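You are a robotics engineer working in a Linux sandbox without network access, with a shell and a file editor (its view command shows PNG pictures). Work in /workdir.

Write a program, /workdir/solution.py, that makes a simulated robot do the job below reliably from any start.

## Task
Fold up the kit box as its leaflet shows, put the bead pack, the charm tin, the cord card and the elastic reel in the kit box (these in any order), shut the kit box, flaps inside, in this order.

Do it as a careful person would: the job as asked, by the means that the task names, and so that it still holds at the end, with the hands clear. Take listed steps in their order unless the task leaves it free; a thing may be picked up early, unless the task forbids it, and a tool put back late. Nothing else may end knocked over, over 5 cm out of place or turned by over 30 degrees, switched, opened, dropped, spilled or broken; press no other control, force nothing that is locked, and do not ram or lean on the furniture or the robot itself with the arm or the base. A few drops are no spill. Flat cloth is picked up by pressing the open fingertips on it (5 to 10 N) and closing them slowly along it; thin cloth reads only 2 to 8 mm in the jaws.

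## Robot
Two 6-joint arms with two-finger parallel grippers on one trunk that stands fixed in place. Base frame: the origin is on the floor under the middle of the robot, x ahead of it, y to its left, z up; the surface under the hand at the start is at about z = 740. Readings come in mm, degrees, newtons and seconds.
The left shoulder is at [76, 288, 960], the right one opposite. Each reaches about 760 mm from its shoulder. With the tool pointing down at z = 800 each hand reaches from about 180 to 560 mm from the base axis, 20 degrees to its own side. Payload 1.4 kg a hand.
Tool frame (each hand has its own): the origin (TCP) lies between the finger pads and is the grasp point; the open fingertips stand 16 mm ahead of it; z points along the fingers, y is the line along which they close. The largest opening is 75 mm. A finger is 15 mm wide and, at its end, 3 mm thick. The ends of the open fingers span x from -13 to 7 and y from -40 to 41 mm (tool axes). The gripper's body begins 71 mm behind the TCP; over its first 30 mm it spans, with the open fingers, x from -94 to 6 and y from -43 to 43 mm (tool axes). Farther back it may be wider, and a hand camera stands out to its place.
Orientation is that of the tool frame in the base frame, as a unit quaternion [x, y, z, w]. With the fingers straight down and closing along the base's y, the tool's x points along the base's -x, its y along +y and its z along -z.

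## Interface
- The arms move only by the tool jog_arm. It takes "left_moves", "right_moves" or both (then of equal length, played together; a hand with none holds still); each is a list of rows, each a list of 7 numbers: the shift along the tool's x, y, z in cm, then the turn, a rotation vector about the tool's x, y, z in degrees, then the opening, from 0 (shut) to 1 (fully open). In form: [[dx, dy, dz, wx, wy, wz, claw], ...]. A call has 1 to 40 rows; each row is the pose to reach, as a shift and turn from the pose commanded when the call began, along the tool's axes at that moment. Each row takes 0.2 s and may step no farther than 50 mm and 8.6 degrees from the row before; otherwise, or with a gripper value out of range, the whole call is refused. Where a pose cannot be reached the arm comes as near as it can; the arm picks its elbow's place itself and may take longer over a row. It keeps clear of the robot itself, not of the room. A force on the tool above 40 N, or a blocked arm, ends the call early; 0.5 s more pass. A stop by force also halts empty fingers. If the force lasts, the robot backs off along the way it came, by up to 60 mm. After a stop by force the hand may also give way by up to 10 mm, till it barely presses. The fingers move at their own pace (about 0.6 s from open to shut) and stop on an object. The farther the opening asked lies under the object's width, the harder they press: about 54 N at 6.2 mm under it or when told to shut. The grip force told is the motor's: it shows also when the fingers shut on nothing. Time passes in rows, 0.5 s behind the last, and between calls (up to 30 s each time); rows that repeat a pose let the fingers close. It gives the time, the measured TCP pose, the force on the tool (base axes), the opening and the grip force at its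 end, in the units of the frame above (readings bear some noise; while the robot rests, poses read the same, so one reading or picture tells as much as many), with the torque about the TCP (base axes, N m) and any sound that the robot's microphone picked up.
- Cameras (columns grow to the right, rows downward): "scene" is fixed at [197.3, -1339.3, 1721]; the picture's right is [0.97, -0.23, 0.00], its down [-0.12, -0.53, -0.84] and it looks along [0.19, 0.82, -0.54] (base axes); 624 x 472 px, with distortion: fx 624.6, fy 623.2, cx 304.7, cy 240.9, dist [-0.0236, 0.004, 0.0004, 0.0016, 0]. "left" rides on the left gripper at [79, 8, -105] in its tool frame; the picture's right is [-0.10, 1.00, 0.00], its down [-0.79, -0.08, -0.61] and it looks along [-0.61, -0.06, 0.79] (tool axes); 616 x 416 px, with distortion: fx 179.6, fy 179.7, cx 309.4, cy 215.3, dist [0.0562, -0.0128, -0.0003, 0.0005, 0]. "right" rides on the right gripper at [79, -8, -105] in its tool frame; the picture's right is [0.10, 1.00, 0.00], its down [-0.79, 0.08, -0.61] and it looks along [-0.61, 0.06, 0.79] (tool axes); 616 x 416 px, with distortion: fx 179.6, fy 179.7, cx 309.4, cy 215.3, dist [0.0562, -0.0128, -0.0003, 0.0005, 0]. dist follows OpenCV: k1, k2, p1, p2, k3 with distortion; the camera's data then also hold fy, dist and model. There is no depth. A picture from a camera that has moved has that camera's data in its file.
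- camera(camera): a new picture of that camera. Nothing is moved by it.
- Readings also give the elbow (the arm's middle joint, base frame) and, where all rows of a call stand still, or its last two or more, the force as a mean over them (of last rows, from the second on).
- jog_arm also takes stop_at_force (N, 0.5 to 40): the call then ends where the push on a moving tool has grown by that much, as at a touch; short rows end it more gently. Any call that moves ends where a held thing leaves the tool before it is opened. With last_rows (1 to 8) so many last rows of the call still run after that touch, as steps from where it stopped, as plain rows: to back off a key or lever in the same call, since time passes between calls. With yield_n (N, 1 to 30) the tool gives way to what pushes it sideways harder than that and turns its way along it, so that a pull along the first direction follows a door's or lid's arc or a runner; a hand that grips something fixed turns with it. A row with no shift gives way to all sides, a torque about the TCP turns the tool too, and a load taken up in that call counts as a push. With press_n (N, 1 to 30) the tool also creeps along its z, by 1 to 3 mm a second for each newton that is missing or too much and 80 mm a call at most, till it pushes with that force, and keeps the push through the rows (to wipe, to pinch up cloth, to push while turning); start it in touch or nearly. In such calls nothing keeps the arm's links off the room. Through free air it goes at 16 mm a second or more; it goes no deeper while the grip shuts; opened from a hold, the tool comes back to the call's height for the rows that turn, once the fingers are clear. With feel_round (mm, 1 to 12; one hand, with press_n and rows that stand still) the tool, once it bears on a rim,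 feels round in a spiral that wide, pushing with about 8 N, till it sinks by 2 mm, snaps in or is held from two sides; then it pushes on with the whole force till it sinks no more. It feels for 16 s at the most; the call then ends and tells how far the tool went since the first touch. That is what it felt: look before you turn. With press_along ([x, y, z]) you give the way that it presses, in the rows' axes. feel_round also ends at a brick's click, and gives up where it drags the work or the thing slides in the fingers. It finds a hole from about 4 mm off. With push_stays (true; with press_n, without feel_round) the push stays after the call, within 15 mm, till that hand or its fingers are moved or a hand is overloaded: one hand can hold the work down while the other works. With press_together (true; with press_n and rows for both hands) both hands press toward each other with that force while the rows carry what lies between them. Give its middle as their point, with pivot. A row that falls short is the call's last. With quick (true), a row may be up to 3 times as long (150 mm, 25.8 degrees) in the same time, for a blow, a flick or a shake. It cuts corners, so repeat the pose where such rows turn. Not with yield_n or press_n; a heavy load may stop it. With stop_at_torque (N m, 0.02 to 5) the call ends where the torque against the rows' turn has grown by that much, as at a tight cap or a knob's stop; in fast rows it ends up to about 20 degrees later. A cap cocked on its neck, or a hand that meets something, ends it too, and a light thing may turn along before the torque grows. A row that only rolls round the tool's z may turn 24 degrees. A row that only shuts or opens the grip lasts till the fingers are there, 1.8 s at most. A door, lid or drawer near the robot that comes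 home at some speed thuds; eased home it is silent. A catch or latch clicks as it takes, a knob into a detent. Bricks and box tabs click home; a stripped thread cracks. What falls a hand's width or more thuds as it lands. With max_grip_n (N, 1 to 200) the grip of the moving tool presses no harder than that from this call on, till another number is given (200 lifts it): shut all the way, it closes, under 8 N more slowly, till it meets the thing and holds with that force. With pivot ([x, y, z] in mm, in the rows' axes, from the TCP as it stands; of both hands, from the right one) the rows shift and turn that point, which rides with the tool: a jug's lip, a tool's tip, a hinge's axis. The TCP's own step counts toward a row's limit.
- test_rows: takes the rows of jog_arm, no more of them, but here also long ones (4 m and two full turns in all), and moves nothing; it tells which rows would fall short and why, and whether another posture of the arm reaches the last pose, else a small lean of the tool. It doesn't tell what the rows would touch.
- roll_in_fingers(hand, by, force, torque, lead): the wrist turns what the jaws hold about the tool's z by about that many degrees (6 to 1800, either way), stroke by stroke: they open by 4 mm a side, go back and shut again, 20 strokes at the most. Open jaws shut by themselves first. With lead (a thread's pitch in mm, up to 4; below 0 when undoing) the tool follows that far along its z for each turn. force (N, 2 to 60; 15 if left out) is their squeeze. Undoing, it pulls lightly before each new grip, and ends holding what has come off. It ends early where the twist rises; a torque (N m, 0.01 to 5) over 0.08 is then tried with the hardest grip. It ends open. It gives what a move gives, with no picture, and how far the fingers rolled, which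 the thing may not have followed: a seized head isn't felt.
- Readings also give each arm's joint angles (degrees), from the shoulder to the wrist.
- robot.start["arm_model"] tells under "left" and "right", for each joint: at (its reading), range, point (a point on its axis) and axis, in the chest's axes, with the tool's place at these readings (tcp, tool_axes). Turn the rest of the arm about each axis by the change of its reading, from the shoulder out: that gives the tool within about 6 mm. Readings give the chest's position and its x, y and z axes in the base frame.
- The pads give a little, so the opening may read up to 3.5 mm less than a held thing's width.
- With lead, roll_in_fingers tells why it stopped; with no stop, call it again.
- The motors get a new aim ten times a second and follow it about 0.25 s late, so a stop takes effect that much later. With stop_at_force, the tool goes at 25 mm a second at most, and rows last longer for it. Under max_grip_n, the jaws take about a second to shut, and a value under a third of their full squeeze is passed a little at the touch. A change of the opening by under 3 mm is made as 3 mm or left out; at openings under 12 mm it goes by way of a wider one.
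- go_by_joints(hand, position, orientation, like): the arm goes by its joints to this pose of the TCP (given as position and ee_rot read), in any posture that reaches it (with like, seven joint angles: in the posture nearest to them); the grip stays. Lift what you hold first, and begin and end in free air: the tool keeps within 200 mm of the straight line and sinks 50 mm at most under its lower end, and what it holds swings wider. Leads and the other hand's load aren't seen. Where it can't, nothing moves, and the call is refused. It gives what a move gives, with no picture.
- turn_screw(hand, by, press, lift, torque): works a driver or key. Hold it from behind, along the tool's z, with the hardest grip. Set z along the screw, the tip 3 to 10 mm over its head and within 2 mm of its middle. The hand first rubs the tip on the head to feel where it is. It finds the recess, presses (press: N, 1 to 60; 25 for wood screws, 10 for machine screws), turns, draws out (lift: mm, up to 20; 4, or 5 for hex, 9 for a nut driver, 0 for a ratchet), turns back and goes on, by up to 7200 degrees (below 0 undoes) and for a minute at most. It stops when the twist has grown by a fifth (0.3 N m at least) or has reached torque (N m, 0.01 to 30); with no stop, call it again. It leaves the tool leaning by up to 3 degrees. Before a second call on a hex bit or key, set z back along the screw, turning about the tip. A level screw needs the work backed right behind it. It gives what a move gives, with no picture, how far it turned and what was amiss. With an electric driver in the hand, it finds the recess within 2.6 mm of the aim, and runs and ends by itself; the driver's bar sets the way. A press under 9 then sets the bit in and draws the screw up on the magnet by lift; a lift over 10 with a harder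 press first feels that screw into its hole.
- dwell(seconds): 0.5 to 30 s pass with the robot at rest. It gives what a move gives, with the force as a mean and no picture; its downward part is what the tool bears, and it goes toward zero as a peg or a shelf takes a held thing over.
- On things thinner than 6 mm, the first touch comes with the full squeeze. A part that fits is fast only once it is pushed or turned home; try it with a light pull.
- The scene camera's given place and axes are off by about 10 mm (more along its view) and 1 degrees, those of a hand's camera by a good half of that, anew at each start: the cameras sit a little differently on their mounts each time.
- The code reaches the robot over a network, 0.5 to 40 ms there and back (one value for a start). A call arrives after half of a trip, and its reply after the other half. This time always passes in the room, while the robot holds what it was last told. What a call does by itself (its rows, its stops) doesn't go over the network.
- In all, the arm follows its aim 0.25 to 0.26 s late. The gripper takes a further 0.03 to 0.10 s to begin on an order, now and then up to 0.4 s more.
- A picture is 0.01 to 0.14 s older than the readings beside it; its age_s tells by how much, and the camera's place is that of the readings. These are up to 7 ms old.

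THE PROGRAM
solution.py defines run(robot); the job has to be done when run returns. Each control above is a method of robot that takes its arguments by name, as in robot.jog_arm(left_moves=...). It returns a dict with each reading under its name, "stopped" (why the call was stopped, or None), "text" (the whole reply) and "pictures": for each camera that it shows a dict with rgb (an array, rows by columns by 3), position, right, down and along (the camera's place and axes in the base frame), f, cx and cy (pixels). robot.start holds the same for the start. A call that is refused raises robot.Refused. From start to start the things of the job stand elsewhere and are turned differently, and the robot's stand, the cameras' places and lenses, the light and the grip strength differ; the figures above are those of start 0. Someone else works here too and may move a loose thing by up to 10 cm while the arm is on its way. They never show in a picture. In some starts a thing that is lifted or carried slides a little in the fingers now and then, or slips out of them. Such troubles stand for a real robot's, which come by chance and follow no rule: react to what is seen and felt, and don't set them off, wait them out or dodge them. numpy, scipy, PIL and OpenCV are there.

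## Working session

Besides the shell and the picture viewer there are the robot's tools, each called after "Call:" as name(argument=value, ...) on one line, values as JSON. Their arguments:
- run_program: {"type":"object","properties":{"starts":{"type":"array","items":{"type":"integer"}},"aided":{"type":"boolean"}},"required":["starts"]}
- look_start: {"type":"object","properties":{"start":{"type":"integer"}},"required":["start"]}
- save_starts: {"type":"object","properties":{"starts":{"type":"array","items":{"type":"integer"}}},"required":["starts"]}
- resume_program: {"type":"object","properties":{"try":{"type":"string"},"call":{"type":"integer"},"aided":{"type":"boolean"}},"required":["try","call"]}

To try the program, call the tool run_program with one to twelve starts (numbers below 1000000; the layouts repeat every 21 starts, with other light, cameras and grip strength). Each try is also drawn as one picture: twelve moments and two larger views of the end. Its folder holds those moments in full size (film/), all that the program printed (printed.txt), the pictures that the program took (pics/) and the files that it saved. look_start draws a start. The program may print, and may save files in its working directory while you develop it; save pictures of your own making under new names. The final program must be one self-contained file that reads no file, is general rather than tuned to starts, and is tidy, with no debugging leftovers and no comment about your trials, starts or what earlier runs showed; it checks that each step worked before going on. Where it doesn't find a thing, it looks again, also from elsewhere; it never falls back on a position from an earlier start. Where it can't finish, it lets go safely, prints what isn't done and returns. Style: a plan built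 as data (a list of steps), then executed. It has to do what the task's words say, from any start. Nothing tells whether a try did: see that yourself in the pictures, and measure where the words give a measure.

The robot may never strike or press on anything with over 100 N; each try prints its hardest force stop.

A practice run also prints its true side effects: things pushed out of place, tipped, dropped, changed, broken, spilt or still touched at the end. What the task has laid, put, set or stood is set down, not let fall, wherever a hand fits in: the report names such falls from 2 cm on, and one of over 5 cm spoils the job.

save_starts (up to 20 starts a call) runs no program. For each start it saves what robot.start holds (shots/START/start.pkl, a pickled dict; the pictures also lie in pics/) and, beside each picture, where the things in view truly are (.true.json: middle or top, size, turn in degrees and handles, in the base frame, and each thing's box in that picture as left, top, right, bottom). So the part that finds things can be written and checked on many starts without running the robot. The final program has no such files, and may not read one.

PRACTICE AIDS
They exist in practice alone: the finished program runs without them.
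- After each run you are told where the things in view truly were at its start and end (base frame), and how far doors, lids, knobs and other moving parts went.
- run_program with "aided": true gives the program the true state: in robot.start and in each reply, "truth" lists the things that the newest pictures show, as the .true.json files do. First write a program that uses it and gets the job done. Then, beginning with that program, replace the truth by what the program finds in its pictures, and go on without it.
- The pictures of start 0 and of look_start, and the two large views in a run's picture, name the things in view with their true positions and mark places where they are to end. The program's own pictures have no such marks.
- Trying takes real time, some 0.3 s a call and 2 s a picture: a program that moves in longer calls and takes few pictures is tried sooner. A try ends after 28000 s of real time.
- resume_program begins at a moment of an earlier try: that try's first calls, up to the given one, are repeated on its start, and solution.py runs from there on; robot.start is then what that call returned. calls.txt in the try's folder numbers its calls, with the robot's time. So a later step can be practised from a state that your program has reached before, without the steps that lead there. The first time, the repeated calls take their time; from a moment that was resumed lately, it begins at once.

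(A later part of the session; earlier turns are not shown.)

```bash
cd /workdir && cat src/c_vision.py src/d_motion.py
```

```text
# ---------------------------------------------------------------- pictures

MAT_TINT = np.array([-0.25, -0.08])     # log(red / green), log(blue / green)


def read_tool(reply, hand):
    return pose(Rotation.from_quat(reply[f"{hand}_ee_rot"]).as_matrix(), reply[f"{hand}_position"])


def read_camera(data):
    axes = np.column_stack([data["right"], data["down"], data["along"]])
    return pose(Rotation.from_matrix(axes).as_matrix(), data["position"])


def disc(size):
    return cv2.getStructuringElement(cv2.MORPH_ELLIPSE, (size, size))


def opened(mask, size):
    return cv2.morphologyEx(mask.astype("u1"), cv2.MORPH_OPEN, disc(size)) > 0


def grown(mask, size):
    return cv2.dilate(mask.astype("u1"), disc(size)) > 0


def tint(rgb):
    logs = np.log(rgb + 4.0)
    return logs[..., 0] - logs[..., 1], logs[..., 2] - logs[..., 1]


class Picture:
    """A hand camera's picture, colour-balanced on the green mat and sorted by colour."""

    def __init__(self, hand, lens, mount, gap):
        self.hand, self.lens, self.gap = hand, lens, gap
        self.q = joints_for(hand, read_camera(lens) @ inverse(mount))
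        rgb = cv2.GaussianBlur(np.asarray(self.lens["rgb"], "f4"), (0, 0), 0.6)
        red, blue = tint(rgb)
        greenish = (red < -0.15) & (blue < 0.02) & (blue > -0.25) & (rgb[..., 1] > 60)
        if greenish.mean() > 0.02:
            gain = np.exp(MAT_TINT - [np.median(red[greenish]), np.median(blue[greenish])])
            rgb *= np.array([gain[0], 1.0, gain[1]], "f4")
        self.rgb = rgb
        self.magenta = rgb[..., 0] + rgb[..., 2] - 2 * rgb[..., 1]
        red, blue = tint(cv2.GaussianBlur(rgb, (0, 0), 0.8))
        self.red, self.blue = red, blue
        dark = rgb.max(-1) < 0.33 * np.percentile(rgb[..., 1], 80)
        self.pink = (red > 0.11) & (red + blue > 0.15) & (blue > -0.05) & (blue < red + 0.06) & ~dark
        self.mat = (red < -0.13) & (red + blue < -0.19) & (blue > -0.22) & (blue > red) & ~dark
        grey = ~self.pink & ~self.mat & (abs(red) < 0.16) & (abs(blue - red) < 0.16) | dark
        core = opened(grey, 11)
        self.hidden = grown(core | opened(grey, 5) & grown(core, 25), 5)

    def project(self, camera, points):
        """Pixels of points seen from a camera pose; NaN outside the lens's field."""
        local = (points - camera[:3, 3]) @ camera[:3, :3]
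        depth = np.where(local[..., 2] > 5, local[..., 2], np.nan)
        x, y = local[..., 0] / depth, local[..., 1] / depth
        r2 = x * x + y * y
        k1, k2, p1, p2, k3 = self.lens["dist"]
        scale = np.where(r2 < 4.2, 1 + r2 * (k1 + r2 * (k2 + r2 * k3)), np.nan)
        u = x * scale + 2 * p1 * x * y + p2 * (r2 + 2 * x * x)
        v = y * scale + p1 * (r2 + 2 * y * y) + 2 * p2 * x * y
        return np.stack([self.lens["f"] * u + self.lens["cx"], self.lens["fy"] * v + self.lens["cy"]], -1)

    def slopes(self, camera, points):
        """Pixels of points, and how they change per mm along x, y and z."""
        pixels = self.project(camera, points)
        return pixels, 10 * (self.project(camera, points[:, None] + 0.1 * np.eye(3)) - pixels[:, None])

    @staticmethod
    def sample(layer, pixels, outside=0.0, order=0):
        where = np.nan_to_num(pixels, nan=-9.0)
        return ndimage.map_coordinates(layer, [where[..., 1], where[..., 0]], order=order, cval=outside)

    def card_edges(self, pixels, normals, radius):
        """How far along each normal the pink card ends, within a radius; NaN where it does not."""
        offsets = np.arange(-radius - 3, radius + 3.01, 0.5)
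        line = pixels[:, None] + normals[:, None] * offsets[:, None]
        level = self.sample(self.magenta, line, np.nan, order=1)
        pink, hidden = self.sample(self.pink, line), self.sample(self.hidden, line, 1)
        drop = np.nan_to_num(level[:, 5:-7] - level[:, 7:-5])
        inside, beyond = level[:, 2:-10], np.minimum(level[:, 8:-4], level[:, 10:-2])
        valid = pink[:, 1:-11] & ~hidden[:, 6:-6] & ~hidden[:, 10:-2] & (beyond < 0.5 * inside)
        valid &= (drop >= np.roll(drop, 1, 1)) & (drop >= np.roll(drop, -1, 1)) & (drop > 5)
        valid[:, [0, -1]] = False
        offsets = offsets[6:-6]
        best = np.where(valid, np.minimum(drop, 14) * np.exp(-(offsets / radius) ** 2), 0).argmax(1)
        row, best = np.arange(len(best)), np.clip(best, 1, len(offsets) - 2)
        before, peak, after = (drop[row, best + k] for k in (-1, 0, 1))
        fine = np.clip(0.5 * (before - after) / (before - 2 * peak + after - 1e-6), -1, 1)
        return np.where(valid[row, best], offsets[best] + 0.5 * fine, np.nan)

    def fingertip(self, near, way):
        """The pixel of a dark fingertip that points along `way`, on a lighter ground, or None."""
        frame = np.array([[-way[1], way[0]], way])
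        offsets = grid(np.arange(-26, 26, 0.5), np.arange(-30, 26, 0.5)).reshape(104, 112, 2)
        patch = self.sample(self.rgb[..., :2].max(-1), near + offsets @ frame, order=1)
        dark, light = np.percentile(patch[30:74, :16], 20), np.percentile(patch[:, -30:], 15)
        parts = ndimage.label(patch < (dark + light) / 2)[0]
        roots = parts[30:74, 4][parts[30:74, 4] > 0]
        if light < 1.4 * dark or not len(roots):
            return None
        finger = offsets[parts == np.bincount(roots).argmax()]
        end = finger[:, 1].max()
        point = finger[finger[:, 1] > end - 2]
        if end > 22 or np.ptp(point[:, 0]) > 7:
            return None
        return near + np.array([point[:, 0].mean(), end]) @ frame


# ---------------------------------------------------------------- where things are

class Tracker:
    """A Kalman filter over the arms' errors, the box's place and its creases' angles.

    An arm truly stands at its readings plus fixed joint offsets plus offsets that
    drift with its posture, on a shifted shoulder; its camera sits off its mount.
    """
    OFFSET = {"left": slice(0, 6), "right": slice(21, 27)}
    DRIFT = {"left": slice(6, 12), "right": slice(27, 33)}
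    BASE = {"left": slice(12, 15), "right": slice(33, 36)}
    MOUNT = {"left": slice(15, 21), "right": slice(36, 42)}
    PLACE, TILT, ANGLES = slice(42, 45), slice(45, 48), slice(48, 48 + len(CREASES))
    DRIFT_SPREAD = np.array([0.12, 0.15, 0.2, 0.3, 0.3, 0.3])

    def __init__(self, start):
        self.mounts = {h: inverse(read_tool(start, h)) @ read_camera(start["pictures"][h]) for h in HANDS}
        self.posture = {h: joints_for(h, read_tool(start, h)) for h in HANDS}
        arm = [1.5, 1.5, 2, 3, 2, 2, *self.DRIFT_SPREAD, 12, 12, 6, 7, 7, 7, 1.2, 1.2, 1.2]
        self.x = np.zeros(self.ANGLES.stop)
        self.P = np.diag(np.square(2 * arm + [300, 300, 90] + [0.05] * 3 + [0.3] * len(CREASES)))

    @property
    def place(self):
        return self.x[self.PLACE].copy()

    @property
    def angles(self):
        return dict(zip(CREASES, self.x[self.ANGLES]))

    def forget(self, part, value, spread):
        index = np.arange(len(self.x))[part]
        self.x[index], self.P[index], self.P[:, index] = value, 0.0, 0.0
        self.P[index, index] = np.square(spread)

    def expect_place(self, place, mm=6.0, degrees=3.0):
        self.forget(self.PLACE, place, [mm, mm, degrees])

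    def expect_angles(self, angles, spread=4.0):
        for name, angle in angles.items():
            self.forget(self.ANGLES.start + CREASES.index(name), angle, spread)

    def tool(self, hand, q):
        """The tool's true pose at these joint readings."""
        x = self.x
        return shift(*x[self.BASE[hand]]) @ tool_at(hand, q + x[self.OFFSET[hand]] + x[self.DRIFT[hand]])

    def joints(self, hand, T):
        """The joint readings at which the tool truly has these poses."""
        x = self.x
        return joints_for(hand, shift(*-x[self.BASE[hand]]) @ T) - x[self.OFFSET[hand]] - x[self.DRIFT[hand]]

    def mount(self, hand):
        offset, angles = np.split(self.x[self.MOUNT[hand]], 2)
        return self.mounts[hand] @ pose(turn(unit(angles), norm(angles)), offset)

    def camera(self, picture):
        return self.tool(picture.hand, picture.q) @ self.mount(picture.hand)

    def own_gripper(self, picture):
        """The pixels that the gripper under the camera covers."""
        half = picture.gap / 2
        finger = [(x, half + y, z) for x, y, z in ((8, -2, 18), (8, 5, 18), (-8, -2, 18), (-8, 5, 18),
                                                   (8, -2, -71), (8, 26, -71), (-94, -2, -71), (-94, 26, -71))]
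        mask = np.zeros(picture.mat.shape, "u1")
        for corners in (finger, np.array(finger) * (1, -1, 1), grid((-96, 12), (-46, 46), (-62, -101))):
            pixels = picture.project(self.mount(picture.hand), np.array(corners, float))
            cv2.fillConvexPoly(mask, cv2.convexHull(pixels[np.isfinite(pixels[:, 0])].astype("i4")), 1)
        return mask > 0

    def box(self):
        lift, nod, roll = self.x[self.TILT]
        return on_table(self.place) @ pose(turn(X, nod) @ turn(Y, roll), lift * Z)

    def panels(self, angles=None):
        return self.box() @ np.array(list(fold({**self.angles, **(angles or {})}).values()))

    def outline(self, picture, places, chosen):
        """The rim points of chosen panels at which the picture should show the pink ending."""
        camera = self.camera(picture)
        eye, keep = camera[:3, 3], chosen[RIM_OWNER]
        owners, cut = RIM_OWNER[keep], RIM_CUT[keep]
        points = carried(places, owners, RIM_POINT[keep])
        outward = np.einsum("nij,nj->ni", places[owners, :3, :3], RIM_NORMAL[keep])
        facing = places[owners, :3, 2]
        facing = facing * np.sign(((eye - points) * facing).sum(1))[:, None]
        points = points + HALF_CARD * facing
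        pixels, slopes = picture.slopes(camera, points)
        along = np.einsum("ni,nij->nj", np.cross(outward, facing), slopes)
        normals = unit(along[:, ::-1] * (1, -1))
        gradient = np.einsum("nij,nj->ni", slopes, normals)
        sense = np.sign((gradient * outward).sum(1))[:, None]
        normals, gradient = normals * sense, gradient * sense
        aside = 2.5 * gradient / np.square(gradient).sum(1)[:, None]
        rays = np.nan_to_num(points - eye + np.array([0 * aside, -aside, aside, 5 * outward]))
        at, inner, outer, beside = first_card(places, eye, rays.reshape(-1, 3)).reshape(4, -1)
        stripe = cut & (-2 * HALF_CARD * (gradient * facing).sum(1) > 1.3)
        slit = abs(beside - 1) < 0.03
        seen = (at > 0.985) & np.isfinite(inner) & (np.isinf(outer) | stripe) & ~slit
        seen &= ((gradient * outward).sum(1) > 0.2) & ~picture.sample(picture.hidden, pixels, 1)
        weights = np.minimum(norm(along), 1.0)
        return [a[seen] for a in (owners, points, pixels, normals, gradient, weights)]

    def sensitivity(self, picture, points, gradient, owners=None):
        """How each measurement along a gradient changes with each state."""
        hand, x = picture.hand, self.x
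        J = np.zeros((len(points), len(x)))

        def turning(centres, axes):
            return np.radians(np.cross(points, gradient) @ axes.T - gradient @ np.cross(axes, centres).T)

        camera = self.camera(picture)
        J[:, self.MOUNT[hand]] = -np.hstack([gradient @ camera[:3, :3], turning(camera[:3, 3], camera[:3, :3].T)])
        if owners is not None:
            _, centres, axes = arm_chain(hand, picture.q + x[self.OFFSET[hand]] + x[self.DRIFT[hand]])
            J[:, self.OFFSET[hand]] = J[:, self.DRIFT[hand]] = -turning(centres + x[self.BASE[hand]], axes)
            J[:, self.BASE[hand]] = -gradient
            box, places = self.box(), self.panels()[1:]
            nod, roll, yaw = turning(box[:3, 3], box[:3, :3].T).T
            J[:, self.PLACE] = np.column_stack([gradient[:, :2], yaw])
            J[:, self.TILT] = np.column_stack([gradient[:, 2], nod, roll])
            hinges = np.array([apply(T, PANELS[name].hinge) for name, T in zip(CREASES, places)])
            axes = np.array([T[:3, :3] @ PANELS[name].axis for name, T in zip(CREASES, places)])
            J[:, self.ANGLES] = turning(hinges, axes) * MOVED_BY[owners]
        return J

    def correct(self, prior, J, misses, weights):
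        """One Gauss-Newton step from the present state; gives the covariance after it."""
        known = np.linalg.inv(self.P)
        P = np.linalg.inv(known + J.T @ (J * weights[:, None]))
        self.x = self.x + P @ (J.T @ (weights * misses) + known @ (prior - self.x))
        return P

    def use_fingertips(self, picture):
        """Correct the camera's mount by where the open fingers' points show."""
        hand = picture.hand
        local = APEX + np.outer([-1, 1], Y) * (picture.gap / 2 + 1.7)
        tool = self.tool(hand, picture.q)
        points = apply(tool, local)
        pixels, slopes = picture.slopes(self.camera(picture), points)
        found = [picture.fingertip(at, unit(tool[:3, 2] @ slope)) for at, slope in zip(pixels, slopes)]
        if any(pixel is None for pixel in found):
            return False
        J = self.sensitivity(picture, np.repeat(points, 2, 0), slopes.transpose(0, 2, 1).reshape(4, 3))
        misses = (np.array(found) - pixels).ravel()
        if misses @ np.linalg.solve(J @ self.P @ J.T + np.eye(4), misses) > 20:
            return False
        self.P = self.correct(self.x, J, misses, np.full(4, 1.0))
        return True

    def move_on(self, picture, load=0.0):
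        """Let the drifting offsets fade with the change of posture, and loosen under a load."""
        hand = picture.hand
        keep = np.exp(-norm(picture.q - self.posture[hand]) / 60 - 0.02)
        self.posture[hand], part = picture.q, self.DRIFT[hand]
        self.x[part] *= keep
        self.P[part] *= keep
        self.P[:, part] *= keep
        self.P[part, part] += np.diag(self.DRIFT_SPREAD ** 2 * (1 - keep ** 2 + (load / 4) ** 2))

    def fit(self, picture, chosen, prior, radii):
        """Fit the chosen panels' outline; gives the covariance, and how much of the outline was met."""
        P, met, expected = self.P, 0.0, 0.0
        for radius in radii:
            owners, points, pixels, normals, gradient, weights = self.outline(picture, self.panels(), chosen)
            misses = picture.card_edges(pixels, normals, radius)
            found = np.isfinite(misses)
            met, expected = weights[abs(misses) < 1.5].sum(), weights.sum()
            if found.sum() < 12:
                break
            J = self.sensitivity(picture, points[found], gradient[found], owners[found])
            begin, left = self.x, misses[found]
            for scale in np.array([0.6, 0.3, 0.15]) * radius:
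                scale = max(scale, 0.7)
                trust = weights[found] / (1 + (left / scale) ** 2) ** 2 / (2.0 * scale) ** 2
                self.x = begin
                P = self.correct(prior, J, misses[found], trust)
                left = misses[found] - J @ (self.x - begin)
        return P, met, expected

    def agreement(self, picture, angles, chosen):
        """How well the picture bears out the chosen panels at these angles."""
        places = self.panels(angles)
        _, _, pixels, normals, _, weights = self.outline(picture, places, chosen)
        misses = np.nan_to_num(picture.card_edges(pixels, normals, 4), nan=9.0)
        keep = chosen[FACE_OWNER]
        faces = picture.project(self.camera(picture), carried(places, FACE_OWNER[keep], FACE_POINT[keep]))
        return weights @ (1.5 * np.exp(-(misses / 2.5) ** 2) - 0.5) - 2.0 * picture.sample(picture.mat, faces).sum()

    def scan(self, pictures, ranges):
        """Try all angles in these ranges on the pictures and take the best; gives its agreement."""
        chosen = MOVED_BY[:, [CREASES.index(name) for name in ranges]].any(1)
        trials = [dict(zip(ranges, values)) for values in itertools.product(*ranges.values())]
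        scores = [sum(self.agreement(picture, trial, chosen) for picture in pictures) for trial in trials]
        self.expect_angles(trials[int(np.argmax(scores))], 3.0)
        return max(scores)

    def overlap(self, picture, places):
        """How well the box covers the picture's pink at each of these places."""
        panels = np.array(list(fold(self.angles).values()))
        inside = carried(panels, FACE_OWNER, FACE_POINT)[::6]
        around = carried(panels, RIM_OWNER, RIM_POINT + 10 * RIM_NORMAL)[RIM_CUT][::4]
        eye = apply(inverse(self.box()), self.camera(picture)[:3, 3])
        around = around[np.isinf(first_card(panels, eye, around - eye))]
        votes = np.where(picture.pink, 1.0, np.where(picture.hidden, 0.0, -1.0)).astype("f4")
        votes, scores = cv2.GaussianBlur(votes, (0, 0), 2), []
        points = np.vstack([inside, around])
        weights = np.r_[np.ones(len(inside)), np.full(len(around), -0.6)]
        for some in np.array_split(places, len(places) // 2000 + 1):
            frames = on_table(some)
            world = points @ frames[:, :3, :3].transpose(0, 2, 1) + frames[:, None, :3, 3]
            scores.append(picture.sample(votes, picture.project(self.camera(picture), world)) @ weights)
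        return np.concatenate(scores)

    def candidates(self, pictures, mm, degrees):
        """Places round the believed one at which the box could lie, the likeliest first."""
        def scored(centre, span, step, arc, notch):
            across = np.arange(-span, span + 1, step)
            places = centre + grid(across, across, np.arange(-arc, arc + 1, notch))
            return places[np.argsort(-sum(self.overlap(picture, places) for picture in pictures))]

        places = scored(self.place, mm, 16, degrees, 8)
        for _ in range(4):
            if len(places):
                yield scored(places[0], 16, 4, 8, 2)[0]
                places = places[(abs(wrap(places[:, 2] - places[0, 2])) > 30) | (norm(places - places[0]) > 60)]

    def update(self, picture, unknown=(), begin=None):
        """Take in a picture, leaving out what hangs on creases of unknown angle; False if it does not fit."""
        chosen = ~MOVED_BY[:, [CREASES.index(name) for name in unknown]].any(1)
        prior = self.x.copy()
        if begin is not None:
            self.x[self.PLACE] = begin
        P, met, expected = self.fit(picture, chosen, prior, (20, 12, 7, 4, 3, 3))
        self.last_fit = met, expected
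        if met < max(20, 0.55 * expected):
            self.x = prior
            return False
        self.P = P
        return True


# ---------------------------------------------------------------- moving the soft arms

FRICTION = np.array([0.22, 0.8, 0.55, 0.4, 0.5, 0.35])     # how far each joint trails its command
STIFFNESS = np.array([80.0, 80.0, 80.0, 40.0, 10.0, 10.0])  # N m per radian
PARK = np.array([0.0, 12.0, 108.0, 55.0, 90.0, 0.0])        # joint angles out of the other arm's way


@dataclass
class Arm:
    sent: np.ndarray        # the pose that the robot was last told
    target: np.ndarray      # the joint readings that are wanted
    gap: float
    sliding: np.ndarray = field(default_factory=lambda: np.zeros(6))    # which way each joint last went
    trim: np.ndarray = field(default_factory=lambda: np.zeros(6))       # what is added against sagging
    push: np.ndarray = field(default_factory=lambda: np.zeros(3))       # the force that the tip exerts


class Arms:
    """Moves both tools to true poses, given in a working frame, and lets their tips push."""

    def __init__(self, robot, tracker):
        self.robot, self.tracker, self.reply = robot, tracker, robot.start
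        self.frame, self.heard = np.eye(4), ""
        self.arm = {h: Arm(read_tool(self.reply, h), self.joints(h), min(self.gap(h), OPENING)) for h in HANDS}

    def joints(self, hand):
        return joints_for(hand, read_tool(self.reply, hand))

    def gap(self, hand):
        return self.reply[f"{hand}_finger_gap"]

    def pose(self, hand):
        return inverse(self.frame) @ self.tracker.tool(hand, self.joints(hand))

    def aim(self, hand):
        return inverse(self.frame) @ self.tracker.tool(hand, self.arm[hand].target)

    def tip(self, hand):
        return tip_of(self.pose(hand))

    def push(self, hand):
        return self.frame[:3, :3].T @ self.arm[hand].push

    def go(self, paths, push=None, gap=None, mm=30.0, degrees=6.0, hold=0, **options):
        """Take hands through poses together; hands that are not named keep their pose and push."""
        paths = {h: list(path) if isinstance(path, list) else [path] for h, path in paths.items()}
        count = max(map(len, paths.values()))
        paths = {h: [self.aim(h)] + path + path[-1:] * (count - len(path)) for h, path in paths.items()}
        rows = {h: [] for h in paths}
        for k in range(count):
            n = max(steps_between(path[k], path[k + 1], mm, degrees) for path in paths.values())
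            for h, path in paths.items():
                rows[h] += [self.frame @ blend(path[k], path[k + 1], (i + 1) / n) for i in range(n)]
        self.run({h: self.tracker.joints(h, np.array(poses)) for h, poses in rows.items()}, push, gap, hold, **options)

    def run(self, routes, push=None, gap=None, hold=0, **options):
        """Follow rows of joint angles, leading each joint by its friction and by the load it is to bear."""
        for hand, route in routes.items():
            if joint_slack(route).min() < -7 or (abs(route - np.clip(route, *LIMITS.T)) > 1.5).any():
                raise Failed(f"the {hand} hand cannot reach")
        commands = {}
        for hand, route in routes.items():
            arm, commands[hand] = self.arm[hand], []
            wanted = self.frame[:3, :3] @ (push or {}).get(hand, np.zeros(3))
            for i, q in enumerate(list(route) + [route[-1]] * hold):
                arm.sliding = np.clip(arm.sliding + (q - arm.target) / 0.25, -1, 1)
                arm.target, arm.push = q, wanted if i else (arm.push + wanted) / 2
                T, centres, axes = arm_chain(hand, q)
                torque = (np.cross((tip_of(T) - centres) / 1000, arm.push) * axes).sum(1)
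                command = q + arm.sliding * FRICTION + arm.trim + np.degrees(torque / STIFFNESS)
                command[2] = max(command[2], FOREARM_BEND + 4)
                commands[hand].append(tool_at(hand, np.clip(command, *(LIMITS + (0.5, -0.5)).T)))
            arm.gap = float(np.clip((gap or {}).get(hand, arm.gap), 0, OPENING))
        self.send(commands, options)

    def send(self, commands, options):
        """Jog through commanded poses, in calls and steps of the size that the robot takes."""
        def row(hand, T):
            D = inverse(self.arm[hand].sent) @ T
            return [*map(float, D[:3, 3] / 10), *map(float, rotation_vector(D[:3, :3])), self.arm[hand].gap / OPENING]

        hands, todo = list(commands), list(zip(*commands.values()))
        while todo:
            rows, last = [], [self.arm[h].sent for h in hands]
            for poses in todo:
                n = max(steps_between(A, B, 48, 8.4) for A, B in zip(last, poses))
                rows += [[blend(A, B, (i + 1) / n) for A, B in zip(last, poses)] for i in range(n)]
                last = poses
            batch, todo = rows[:40], rows[40:]
            self.reply = self.robot.jog_arm(
                **{f"{h}_moves": [row(h, poses[i]) for poses in batch] for i, h in enumerate(hands)}, **options)
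            text, stopped = self.reply["text"], self.reply["stopped"]
            self.heard += "".join(line for line in text.splitlines() if line.startswith("heard"))
            for hand, T in zip(hands, batch[-1]):
                self.arm[hand].sent = read_tool(self.reply, hand) if stopped else T
            if stopped and "left the tool" in stopped:
                done = int(stopped.split("row ")[1].split()[0])
                todo = batch[min(done, len(batch) - 1):] + todo
            elif stopped or "out of reach" in text:
                self.start_over(hands)
                raise Failed(stopped or "a pose was out of reach")

    def start_over(self, hands):
        """Take the present poses as the commanded ones."""
        for hand in hands:
            self.arm[hand] = Arm(read_tool(self.reply, hand), self.joints(hand), self.arm[hand].gap)

    def settle(self, *hands, within=1.5):
        """Trim free hands' commands till their tips are where they are meant to be."""
        for _ in range(3):
            off = [h for h in hands if norm(self.tip(h) - tip_of(self.aim(h))) > within]
            if not off:
                return
            for hand in off:
                arm = self.arm[hand]
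                miss = arm.target - self.joints(hand)
                against = (miss * arm.sliding < 0) & (abs(miss) > 0.12)
                arm.sliding = np.where(against, np.sign(miss), arm.sliding)
                arm.trim = np.clip(arm.trim + np.where(against, 0.0, 0.8 * miss), -1.5, 1.5)
            self.run({h: self.arm[h].target[None] for h in off}, hold=1)

    def rise(self, *hands, height=110.0, gap=None):
        """Lift hands straight up from where they are till their tips are that high over the table."""
        paths = {}
        for hand in hands:
            T = self.pose(hand)
            lift = TABLE + height - apply(self.frame, tip_of(T))[2]
            if lift > 1:
                self.arm[hand].target = self.joints(hand)
                paths[hand] = shift(z=lift) @ T
        if paths:
            self.go(paths, gap=gap)

    def swing(self, stops):
        """Rows of joint angles through stops, along which no tip sinks under its way's ends."""
        rows = {h: [] for h in stops}
        for k in range(len(next(iter(stops.values()))) - 1):
            n = max(int((abs(q[k + 1] - q[k]) / [5, 5, 6, 7, 7, 8]).max()) + 1 for q in stops.values())
            for hand, q in stops.items():
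                low = min(tip_of(tool_at(hand, end))[2] for end in q[k:k + 2])
                for share in np.arange(1, n + 1) / n:
                    T = tool_at(hand, q[k] + share * (q[k + 1] - q[k]))
                    rows[hand].append(shift(z=max(0.0, low - tip_of(T)[2])) @ T)
        return rows

    def travel(self, goals, gap=None):
        """Swing raised hands to far poses (None parks one), round each other if need be."""
        ends = {h: PARK if T is None else self.tracker.joints(h, self.frame @ T) for h, T in goals.items()}
        ways = []
        for detour in ((), *[(h,) for h in goals], tuple(goals)):
            stops = {}
            for hand, end in ends.items():
                now = self.arm[hand].target
                aside = [np.r_[PARK[:5], q[5]] for q in (now, end)] if hand in detour else [now] * 2 * bool(detour)
                stops[hand] = [now, *aside, end]
            rows = self.swing(stops)
            poses = [rows.get(h) or itertools.repeat(tool_at(h, self.arm[h].target)) for h in HANDS]
            ways.append((min(hands_apart(*pair) for pair in zip(*poses)), rows))
            if ways[-1][0] > 25:
                break
        rows = max(ways, key=lambda way: way[0])[1]
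        for hand in goals:
            self.arm[hand].trim = np.zeros(6)
        self.run({h: joints_for(h, np.array(poses)) for h, poses in rows.items()}, gap=gap, hold=1)

    def wait(self, seconds):
        self.reply = self.robot.dwell(seconds=seconds)

    def picture(self, hand):
        lens = self.robot.camera(camera=hand)["pictures"][hand]
        return Picture(hand, lens, self.tracker.mounts[hand], self.gap(hand))
```

```bash
cd /workdir && cat src/f_planner.py src/g_strokes.py
```

```text
# ---------------------------------------------------------------- choosing how and where to work

ENOUGH, AMPLE = 4.0, 11.0       # margins, in degrees of a joint or mm of room
TRUNK = 185.0                   # the robot's body ends behind this x


@dataclass(eq=False)
class Part:
    """One way for a hand to do its part of a step: a function that gives its poses, and the telling ones."""
    hand: str
    stroke: object
    poses: np.ndarray
    cost: float = 0.0
    gap: float = 0.0


def parts(hand, stroke, keys, *options, gap=0.0):
    """A part for each choice of the stroke's leading arguments; values that are listed later cost more."""
    found = []
    for choice in itertools.product(*map(enumerate, options)):
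        ranks, values = zip(*choice)
        bound = partial(stroke, *values)
        found.append(Part(hand, bound, np.array([bound(*key) for key in keys]), 0.4 * sum(ranks), gap))
    return found


def card_points(angles, without=()):
    """Points on the card in the box frame, but for some panels."""
    owners, points = np.r_[RIM_OWNER, FACE_OWNER], np.vstack([RIM_POINT, FACE_POINT])
    keep = ~np.isin(owners, [NAMES.index(name) for name in without])
    return carried(np.array(list(fold(angles).values())), owners[keep], points[keep])


def clear_of(points, options, room=3.0):
    """Those parts in which the hand stays off the table and off those points that stand up from it."""
    def gap_to(part, T):
        local, balls = apply(inverse(T), points[points[:, 2] > 8]), BALLS[part.hand][:-3]
        x, y, back = local[:, 0], abs(local[:, 1]), APEX[2] - local[:, 2]
        fingers = np.max([x - 7, 0.73 * (-x - 0.93 * back), y - part.gap / 2 - 3 - 0.23 * back, -back, back - 87], 0)
        body = norm(local[:, None] - balls[:, :3]) - balls[:, 3]
        return np.r_[fingers, body.ravel(), apply(T, balls[:, :3])[:, 2] - balls[:, 3]].min()

    return [part for part in options if min(gap_to(part, T) for T in part.poses) > room]


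def pairs(firsts, seconds, room=12.0):
    """Those pairs of parts in which the two hands stay apart."""
    def apart(a, b):
        left, right = (a, b) if a.hand == "left" else (b, a)
        return min(hands_apart(*poses) for poses in zip(*np.broadcast_arrays(left.poses, right.poses)))

    return [(a, b) for a in firsts for b in seconds if apart(a, b) > room]


class Planner:
    """Rates teams of parts at places of the box, and finds the way to a better place."""
    STEP = np.array([15.0, 15.0, 7.5])

    def __init__(self, tracker, table):
        self.tracker, self.table = tracker, table

    def margin(self, part, frames, but=None):
        """How far a part stays from the arm's limits and from knocking into things, at each frame."""
        T = frames[:, None] @ part.poses
        margin = joint_slack(self.tracker.joints(part.hand, T)).min(1)
        points = [[*(APEX + side * part.gap / 2 * Y), 5] for side in (-1, 1)]
        T, balls = T[margin > -5], np.vstack([BALLS[part.hand], points])
        centres = balls[:, :3] @ T[..., :3, :3].swapaxes(-1, -2) + T[..., None, :3, 3]
        room = np.minimum(self.table.room(centres, but), centres[..., 0] - TRUNK) - balls[:, 3]
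        tips = centres[..., -1, :]
        support = np.where(tips[..., 2] < TABLE + 4, self.table.from_edge(tips) - 10, AMPLE)
        margin[margin > -5] = np.minimum(margin[margin > -5], np.minimum(room.min(-1), support).min(-1))
        return np.minimum(margin, AMPLE) - part.cost

    def rate(self, teams, places):
        """The margin of each team at each place."""
        frames = on_table(np.reshape(places, (-1, 3)))
        margins = {part: self.margin(part, frames) for part in {part for team in teams for part in team}}
        return np.array([np.min([margins[part] for part in team], 0) - 0.05 * sum(part.cost for part in team)
                         for team in teams], "f4")

    def choose(self, teams):
        """The best team where the box is now, and its margin."""
        margins = self.rate(teams, self.tracker.place)[:, 0]
        return teams[margins.argmax()], margins.max()

    def freedom(self, places):
        """How far the box stays from things, and its floor from tipping over the table's edge."""
        frames = on_table(places)
        outline = carried(np.array(list(fold(self.tracker.angles).values())), RIM_OWNER, RIM_POINT)[RIM_CUT][::5]
        world = np.vstack([outline, grid((-96, 96), (-64, 64), [0])]) @ frames[:, :3, :3].swapaxes(1, 2)
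        world += frames[:, None, :3, 3]
        return np.minimum(self.table.room(world).min(1) * 1.5, self.table.from_edge(world[:, -4:]).min(1) + 15)

    def route(self, grips, coming):
        """Places along which to slide the box, by any of these grips, to where the coming steps' teams can work."""
        here = self.tracker.place
        first, last = (np.round((np.array(end) - here) / self.STEP) for end in ((320, -90, -150), (620, 430, 75)))
        ranges = [np.arange(min(a, 0), max(b, 0) + 1) for a, b in zip(first, last)]
        cells = grid(*ranges)
        places, start = here + cells * self.STEP, np.flatnonzero(~cells.any(1))[0]
        freedom = self.freedom(places)
        nodes = np.flatnonzero(freedom > min(freedom[start], 6) - 3)
        nodes = nodes[(self.rate(grips, places[nodes]).max(0) > 1) | (nodes == start)]
        places, freedom, start = places[nodes], freedom[nodes], np.searchsorted(nodes, start)
        a, b = cKDTree(cells[nodes]).query_pairs(1.8, output_type="ndarray").T
        toll = 1 + np.square(np.maximum(22 - freedom, 0) / 8)
        lengths = norm((places[a] - places[b]) * (1, 1, 3)) * (toll[a] + toll[b]) / 2
        costs, before = sparse.csgraph.dijkstra(sparse.coo_matrix((lengths, (a, b)), (len(nodes),) * 2),
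                                                False, start, True)
        goals = np.flatnonzero(np.isfinite(costs) & (freedom > min(10, freedom[np.isfinite(costs)].max() - 1)))
        margin = self.rate(next(coming), places[goals]).max(0)
        keep = margin >= min(ENOUGH + 3, margin.max() - 1)
        goals, margin = goals[keep], margin[keep]
        for teams in coming:
            joint = np.minimum(margin, self.rate(teams, places[goals]).max(0))
            if joint.max() < ENOUGH + 2:
                break
            goals, margin = goals[joint >= ENOUGH + 2], joint[joint >= ENOUGH + 2]
        path = [goals[np.argmax(50 * margin + 4 * np.minimum(freedom[goals], 30) - costs[goals])]]
        while path[-1] != start:
            path.append(before[path[-1]])
        path = places[path[::-1]]
        path[1:-1] = (path[:-2] + 2 * path[1:-1] + path[2:]) / 4
        return path

    def leg(self, grips, path):
        """The grip that gets farthest along a path, and that much of the path."""
        margins = np.minimum.accumulate(self.rate(grips, path), 1)
        count = max((margins > min(0.5, margins[:, 1].max() - 0.5)).sum(1).max(), 2)
        return grips[margins[:, count - 1].argmax()], path[:count]


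# ---------------------------------------------------------------- the hands' poses, in the box frame

OUTWARD = {"left": 180.0, "right": 0.0}     # the bearing of each hand's own side of the box


def pressing(point, toward, lean, pitch, side, height=0.0):
    """Shut fingers over a point of the flat card."""
    return reach([*point, HALF_CARD + height], attitude(toward, lean, pitch, side))


def holders(hand, points, toward):
    return parts(hand, pressing, [()], points, (toward, toward + 40, toward - 40), (32, 18), (10, 32), (1, -1))


def radial(name, angle):
    return cos(angle) * PANELS[name].outward + sin(angle) * Z


def at_panel(name, along, pitch, side, angle, radius, lean):
    """Shut fingers behind a panel that stands at an angle, leaning outward over its crease."""
    panel = PANELS[name]
    point = panel.hinge + along * panel.axis + radius * radial(name, angle) - HALF_CARD * radial(name, angle + 90)
    return reach(point, attitude(bearing(*panel.outward[:2]), lean, pitch, side))


def at_back_ear(hand, lean, roll, pitch, angle, radius=39.0):
    """Shut fingers behind a back ear: low at first, so that the side does not lean in, then higher."""
    s, height = SIGN[hand], np.interp(angle, [25, 90], [13, 30])
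    camera = 270 - s * np.interp(angle, [0, 150], [roll, 0])
    point = np.array([s * (96.5 + 0.1 * height - radius * sin(angle)), 61 + radius * cos(angle), height])
    R = turn(Y, s * lean) @ facing(camera, pitch)
    return reach(point + APEX[0] * R[:, 0], R)


def on_front_ear(hand, begin, pitch, angle):
    """Fingers astride a front ear, with the camera toward its crease from the angle `begin` on."""
    s = SIGN[hand]
    point = (s * (100 - 36 * sin(angle)), -61 - 36 * cos(angle), 27)
    return reach(point, facing(90 - s * max(angle, begin), pitch))


def on_side(hand, camera, along, pitch, out=0.0):
    """Fingers astride a side that stands."""
    return reach((SIGN[hand] * (96.5 + out), along, 19), facing(camera, pitch))


def front_contact(along, stage):
    """Where and which way to push the inner wall: up to stage 90 the front rises, then it rolls in."""
    wall, roll = min(stage, 90), max(stage - 90, 0)
    ahead = partial(radial, "front wall")
    way = ahead(stage + 90)
    point = (along, -64, HALF_CARD) + 43 * ahead(wall) + 7 * ahead(wall + roll / 2)
    return point + np.interp(wall, [10, 70], [24, 31]) * ahead(stage) - np.interp(wall, [10, 55], [15, 3]) * way, way


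def front_lean(stage):
    return np.interp(stage, [50, 90, 135, 180, 225], [50, 35, 30, 15, 0])


def front_gap(stage):
    """The opening that keeps the outer finger behind the front wall while the inner one rolls."""
    span = (front_contact(0, stage)[0][1] + 66) / cos(front_lean(stage)) + max(180 - stage, 0) / 2
    gap = min(1.2 * (stage - 100), span)
    return gap if gap > 12 else 0.0


def at_front(along, pitch, stage):
    R = turn(Y, -pitch * np.clip((stage - 50) / 80, 0, 1)) @ attitude(270, front_lean(stage), 0, -1)
    return reach(front_contact(along, stage)[0] + 2.5 * R[:, 0], R, front_gap(stage) / 2 + HALF_CARD)


def on_lid(pitch, side, wall, lid, radius, lean, off=0.0):
    """Shut fingers on the lid's outer face, or off it, while the back wall and the lid stand at these angles."""
    point = apply(fold({"back wall": wall, "lid": lid})["lid"], (0, 107 + radius, -off))
    return reach(point, attitude(90, lean, pitch, side))


def before_box(pitch, side, y, z, lean):
    """Shut fingers that lean away from the box's front."""
    return reach((0, y, z), attitude(270, lean, pitch, side))


def grasp(camera, pitch, point=(0, 0), foot=0.0):
    """Fingers round a good that stands at a point."""
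    offset = 9 * sin(pitch - 21) * np.array([cos(camera), sin(camera)])
    return reach([*(point - offset), foot + 3.5], facing(camera, pitch))


def side_grips():
    """Ways to slide the box by its left side."""
    return [(part,) for part in parts("left", on_side, [()], ["left"], (270, 90), (10, -15), (10, -15, 30))]


def flat_grips():
    """Ways to slide the flat blank under two fingertips, pressed on its ears or wings."""
    spots = [np.array([s * x, y]) for s in (-1, 1) for x, y in ((118, -86), (118, 86), (108, 178))]
    teams = []
    for toward in range(0, 360, 45):
        lefts, rights = ([parts(hand, pressing, [()], [spot], [way], [12], [24], [side])[0] for spot in spots]
                         for hand, way, side in (("left", toward, 1), ("right", toward + 180, -1)))
        teams += [(lefts[i], rights[j]) for i, j in itertools.permutations(range(len(spots)), 2)
                  if (spots[i] - spots[j]) @ (cos(toward), sin(toward)) > 130]
    return teams
```

```bash
cd /workdir && cat src/h_job.py
```

```text
# ---------------------------------------------------------------- what the steps share

SURVEY = [      # for each hand: where its tip is, and its attitude
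    {"left": ((380, 230, 900), (90, 10, 0, 1)), "right": ((360, -170, 900), (-90, 10, 0, -1))},
    {"left": ((470, 190, 850), (90, 35, 15, 1)), "right": ((440, -40, 860), (-90, 35, 15, -1))},
    {"left": ((400, 200, 860), (170, 15, 10, -1)), "right": ((430, -120, 850), (-170, 15, 10, 1))},
    {"left": ((430, 170, 860), (50, 10, 20, 1)), "right": ((400, -130, 880), (-50, 25, 15, -1))},
]


class Job:
    """The robot, what it knows of the scene, and the skills that several steps use."""

    def __init__(self, robot):
        self.tracker = Tracker(robot.start)
        self.arms = Arms(robot, self.tracker)
        self.table = self.planner = None

    # -- looking

    def survey(self):
        """Look round from several poses: find the box, the arms' errors, the mat and the goods."""
        arms, tracker = self.arms, self.tracker
        pictures = [arms.picture(hand) for hand in HANDS]
        for views in SURVEY:
            pictures += self.view(views)
        for picture in pictures:
            tracker.use_fingertips(picture)
        tracker.expect_place((450, 100, 0))
        if not self.search(pictures, 192, 180):
            raise Failed("the blank is not to be seen")
        self.table = Table(tracker, pictures)
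        self.planner = Planner(tracker, self.table)
        for name in GOODS:
            self.spot(name, pictures)

    def view(self, views):
        """Pictures from poses in the base frame, with the fingers open."""
        self.arms.rise(*HANDS, height=self.headroom())
        lift = shift(z=max(0.0, self.headroom() - 110))
        self.arms.travel({hand: inverse(self.arms.frame) @ lift @ reach(point, attitude(*way))
                          for hand, (point, way) in views.items()}, gap=dict.fromkeys(views, OPENING))
        return [self.arms.picture(hand) for hand in views]

    def take_in(self, pictures, place, mm, unknown=(), roughly=False):
        """Fit the box, believed near a place, to pictures; unless most of them fit, nothing is kept."""
        tracker, fits = self.tracker, []
        before = tracker.x.copy(), tracker.P.copy()
        tracker.expect_place(place, mm, mm / 2)
        for picture in pictures:
            tracker.move_on(picture)
            begin = next(tracker.candidates([picture], 48, 16)) if roughly and len(fits) < 2 else None
            fits.append(tracker.update(picture, unknown, begin))
        if np.mean(fits) < (0.7 if len(fits) > 2 else 0.5):
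            tracker.x, tracker.P = before
            return False
        self.arms.frame = on_table(tracker.place)
        return True

    def search(self, pictures, mm, degrees, unknown=()):
        places = self.tracker.candidates(pictures[:2], mm, degrees)
        return any(self.take_in(pictures, place, 30, unknown, roughly=True) for place in places)

    def look(self, *hands, mm=4.0, unknown=()):
        """Find the box from where the hands are or, failing that, from elsewhere; gives the pictures."""
        pictures = [self.arms.picture(hand) for hand in hands]
        if self.take_in(pictures, self.tracker.place, mm, unknown) or self.search(pictures, 112, 32, unknown):
            return pictures
        for views in SURVEY[::3]:
            if self.search(pictures := self.view(views), 160, 64, unknown):
                return pictures
        raise Failed("the box is not to be seen")

    def measure(self, *scans):
        """Raise the hands and look how some creases stand; each scan gives the angles to try for some of them."""
        self.arms.rise(*HANDS, height=self.headroom())
        pictures = self.look(*HANDS, unknown=[name for ranges in scans for name in ranges])
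        for ranges in scans:
            self.tracker.scan(pictures, ranges)
        return self.tracker.angles

    def spot(self, name, pictures, near=None):
        """Look for a good in pictures, near a place or all over the mat, and note where it is."""
        table = self.table
        low, high = (table.low, table.high) if near is None else (near[:2] - 60, near[:2] + 60)
        foot = BOARD.height if near is None else table.foot(near)
        place = find_good(self.tracker, pictures, GOODS[name], low, high, foot)
        if place is not None:
            table.goods[name] = place
        return place

    # -- moving

    def headroom(self):
        return card_points(self.tracker.angles)[:, 2].max() + 55

    def approach(self, goals, gap=None):
        """Bring hands over poses, with shut fingers unless told, and look at the box from there."""
        arms, height, place = self.arms, max(self.headroom(), 90), self.tracker.place
        arms.rise(*HANDS, height=height)
        arms.travel({hand: shift(z=height - tip_of(goals[hand])[2]) @ goals[hand] if hand in goals else None
                     for hand in HANDS}, gap={**dict.fromkeys(goals, 0.0), **(gap or {})})
        postures = [arms.arm[hand].target for hand in goals]
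        self.look(*goals)
        if norm((self.tracker.place - place) * (1, 1, 3)) > 30 or postures[0] is not arms.arm[[*goals][0]].target:
            raise Failed("the box is not where it was")

    def hold(self, holder, force):
        """Press the card onto the table."""
        self.arms.go({holder.hand: holder.stroke(10.0)})
        self.arms.go({holder.hand: holder.stroke()}, push={holder.hand: -force * Z}, mm=5)

    def braced(self, hand, path, push, **options):
        """Take a hand through poses with a push, while the other one, which holds the box, bears half of it."""
        arms, other = self.arms, OTHER[hand]
        counter = np.r_[-0.5 * push[:2], arms.push(other)[2]]
        arms.go({hand: path, other: arms.aim(other)}, push={hand: push, other: counter}, **options)

    def follow(self, hand, stroke, contact, begin, end, force, most, gap=None, step=13.0, between=None):
        """Push along a stroke, the harder the more the hand lags; gives how far it got.

        `contact` tells the point that is pushed, and which way, at each stage of the stroke.
        """
        arms, at, stalls, aside = self.arms, begin, 0, 0.0
        for _ in range(30):
            aim = min(at + step, end)
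            point, way = contact(aim)
            way = unit(way + contact(at)[1])
            across = unit(np.cross(way, np.cross(contact(at + 30)[1], contact(at - 30)[1])))
            self.braced(hand, stroke(aim), force * way + aside * across, gap=gap and {hand: gap(aim)}, mm=6)
            if between:
                between()
            got = apply(arms.pose(hand) @ inverse(stroke(aim)), point)
            stages = np.arange(at - 20, aim + 25)
            reached = stages[np.argmin([norm(contact(stage)[0] - got) for stage in stages])]
            stalls = stalls + 1 if reached < at + step / 4 and force >= most else 0
            force = np.clip(force + 0.25 * (point - got) @ way + 0.3, 0, most)
            aside = np.clip(aside + 0.1 * (contact(reached)[0] - got) @ across, -3, 3)
            at = reached
            if at > end - 4 or stalls > 1:
                break
        return at

    def steer(self, goals, times=1):
        """Move to poses against whatever resists, by adding to the pushes what is missing."""
        arms = self.arms
        pushes = {hand: arms.push(hand) for hand in goals}
        for _ in range(times):
            for hand, T in goals.items():
                lag = tip_of(arms.aim(hand)) - arms.tip(hand)
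                pushes[hand] = np.clip(pushes[hand] + lag * (0.06, 0.18, 0.25), -14, 14)
            arms.go(goals, push=pushes, mm=5, hold=1)

    def ease(self, *hands):
        """Take the load off hands where they are."""
        self.arms.go({hand: self.arms.pose(hand) for hand in hands})

    def let_go(self):
        """Open the fingers a little and raise both hands clear."""
        arms = self.arms
        arms.go({h: arms.pose(h) for h in HANDS}, gap={h: arms.gap(h) + 12 * (arms.gap(h) > 1) for h in HANDS}, hold=2)
        arms.rise(*HANDS, height=max(self.headroom(), 100))

    # -- sliding the box to where a step can be done

    def pinch(self, grip):
        """Take a side between the fingers, which sets it upright."""
        arms, hand = self.arms, grip.hand
        out = np.clip(25 * cos(self.tracker.angles[f"{hand} side"]), 0, 15)
        arms.go({hand: [shift(z=35) @ grip.stroke(out), grip.stroke(out)]}, mm=20)
        arms.go({hand: grip.stroke()}, gap={hand: 0.0}, hold=4, max_grip_n=200)
        if not 0.6 < arms.gap(hand) < 6:
            raise Failed(f"the {hand} side is not between the fingers")
        self.tracker.expect_angles({f"{hand} side": 88})

    def carry(self, grip, path):
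        arms, hand = self.arms, grip.hand
        self.approach({hand: grip.stroke()}, gap={hand: 48})
        self.pinch(grip)
        arms.go({hand: list(inverse(arms.frame) @ on_table(path[1:]) @ shift(z=2) @ grip.stroke())}, mm=18, degrees=5)
        arms.frame = on_table(path[-1])
        arms.go({hand: grip.stroke()})
        arms.go({hand: grip.stroke()}, gap={hand: 24}, hold=2)

    def drag(self, team, path, force=7.0):
        arms = self.arms
        self.approach({part.hand: part.stroke() for part in team})
        arms.go({part.hand: part.stroke(10.0) for part in team})
        arms.go({part.hand: part.stroke() for part in team}, push=dict.fromkeys(HANDS, -force * Z), mm=5)
        frames = inverse(arms.frame) @ on_table(path)
        for k in range(0, len(path) - 1, 2):
            paths = {part.hand: list(frames[k:k + 3] @ part.stroke()) for part in team}
            ways = {hand: tip_of(poses[-1]) - tip_of(poses[0]) for hand, poses in paths.items()}
            pushes = {hand: force * (0.55 * way / max(norm(way), 12) - Z) for hand, way in ways.items()}
            arms.go({hand: poses[1:] for hand, poses in paths.items()}, push=pushes, mm=10, degrees=4)
        arms.go({hand: arms.pose(hand) for hand in HANDS}, push=dict.fromkeys(HANDS, -2 * Z))

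    def make_ready(self, steps):
        """Choose the team for the first of these steps, after sliding the box to a better place if need be."""
        planner, tracker = self.planner, self.tracker
        for _ in range(7):
            team, margin = planner.choose(steps[0].teams(self))
            if margin >= ENOUGH:
                return team
            standing = tracker.angles["left side"] > 55
            grips = side_grips() if standing else flat_grips()
            path = planner.route(grips, (step.teams(self) for step in steps))
            if len(path) < 2:
                break
            grip, path = planner.leg(grips, path)
            if standing:
                self.carry(*grip, path)
            else:
                self.drag(grip, path)
            tracker.expect_place(path[-1])
            self.arms.rise(*HANDS, height=max(self.headroom(), 100))
            self.look(*(part.hand for part in grip), mm=15)
        team, margin = planner.choose(steps[0].teams(self))
        if margin < -2:
            raise Failed("there is no place at which the hands can do it")
        return team
```

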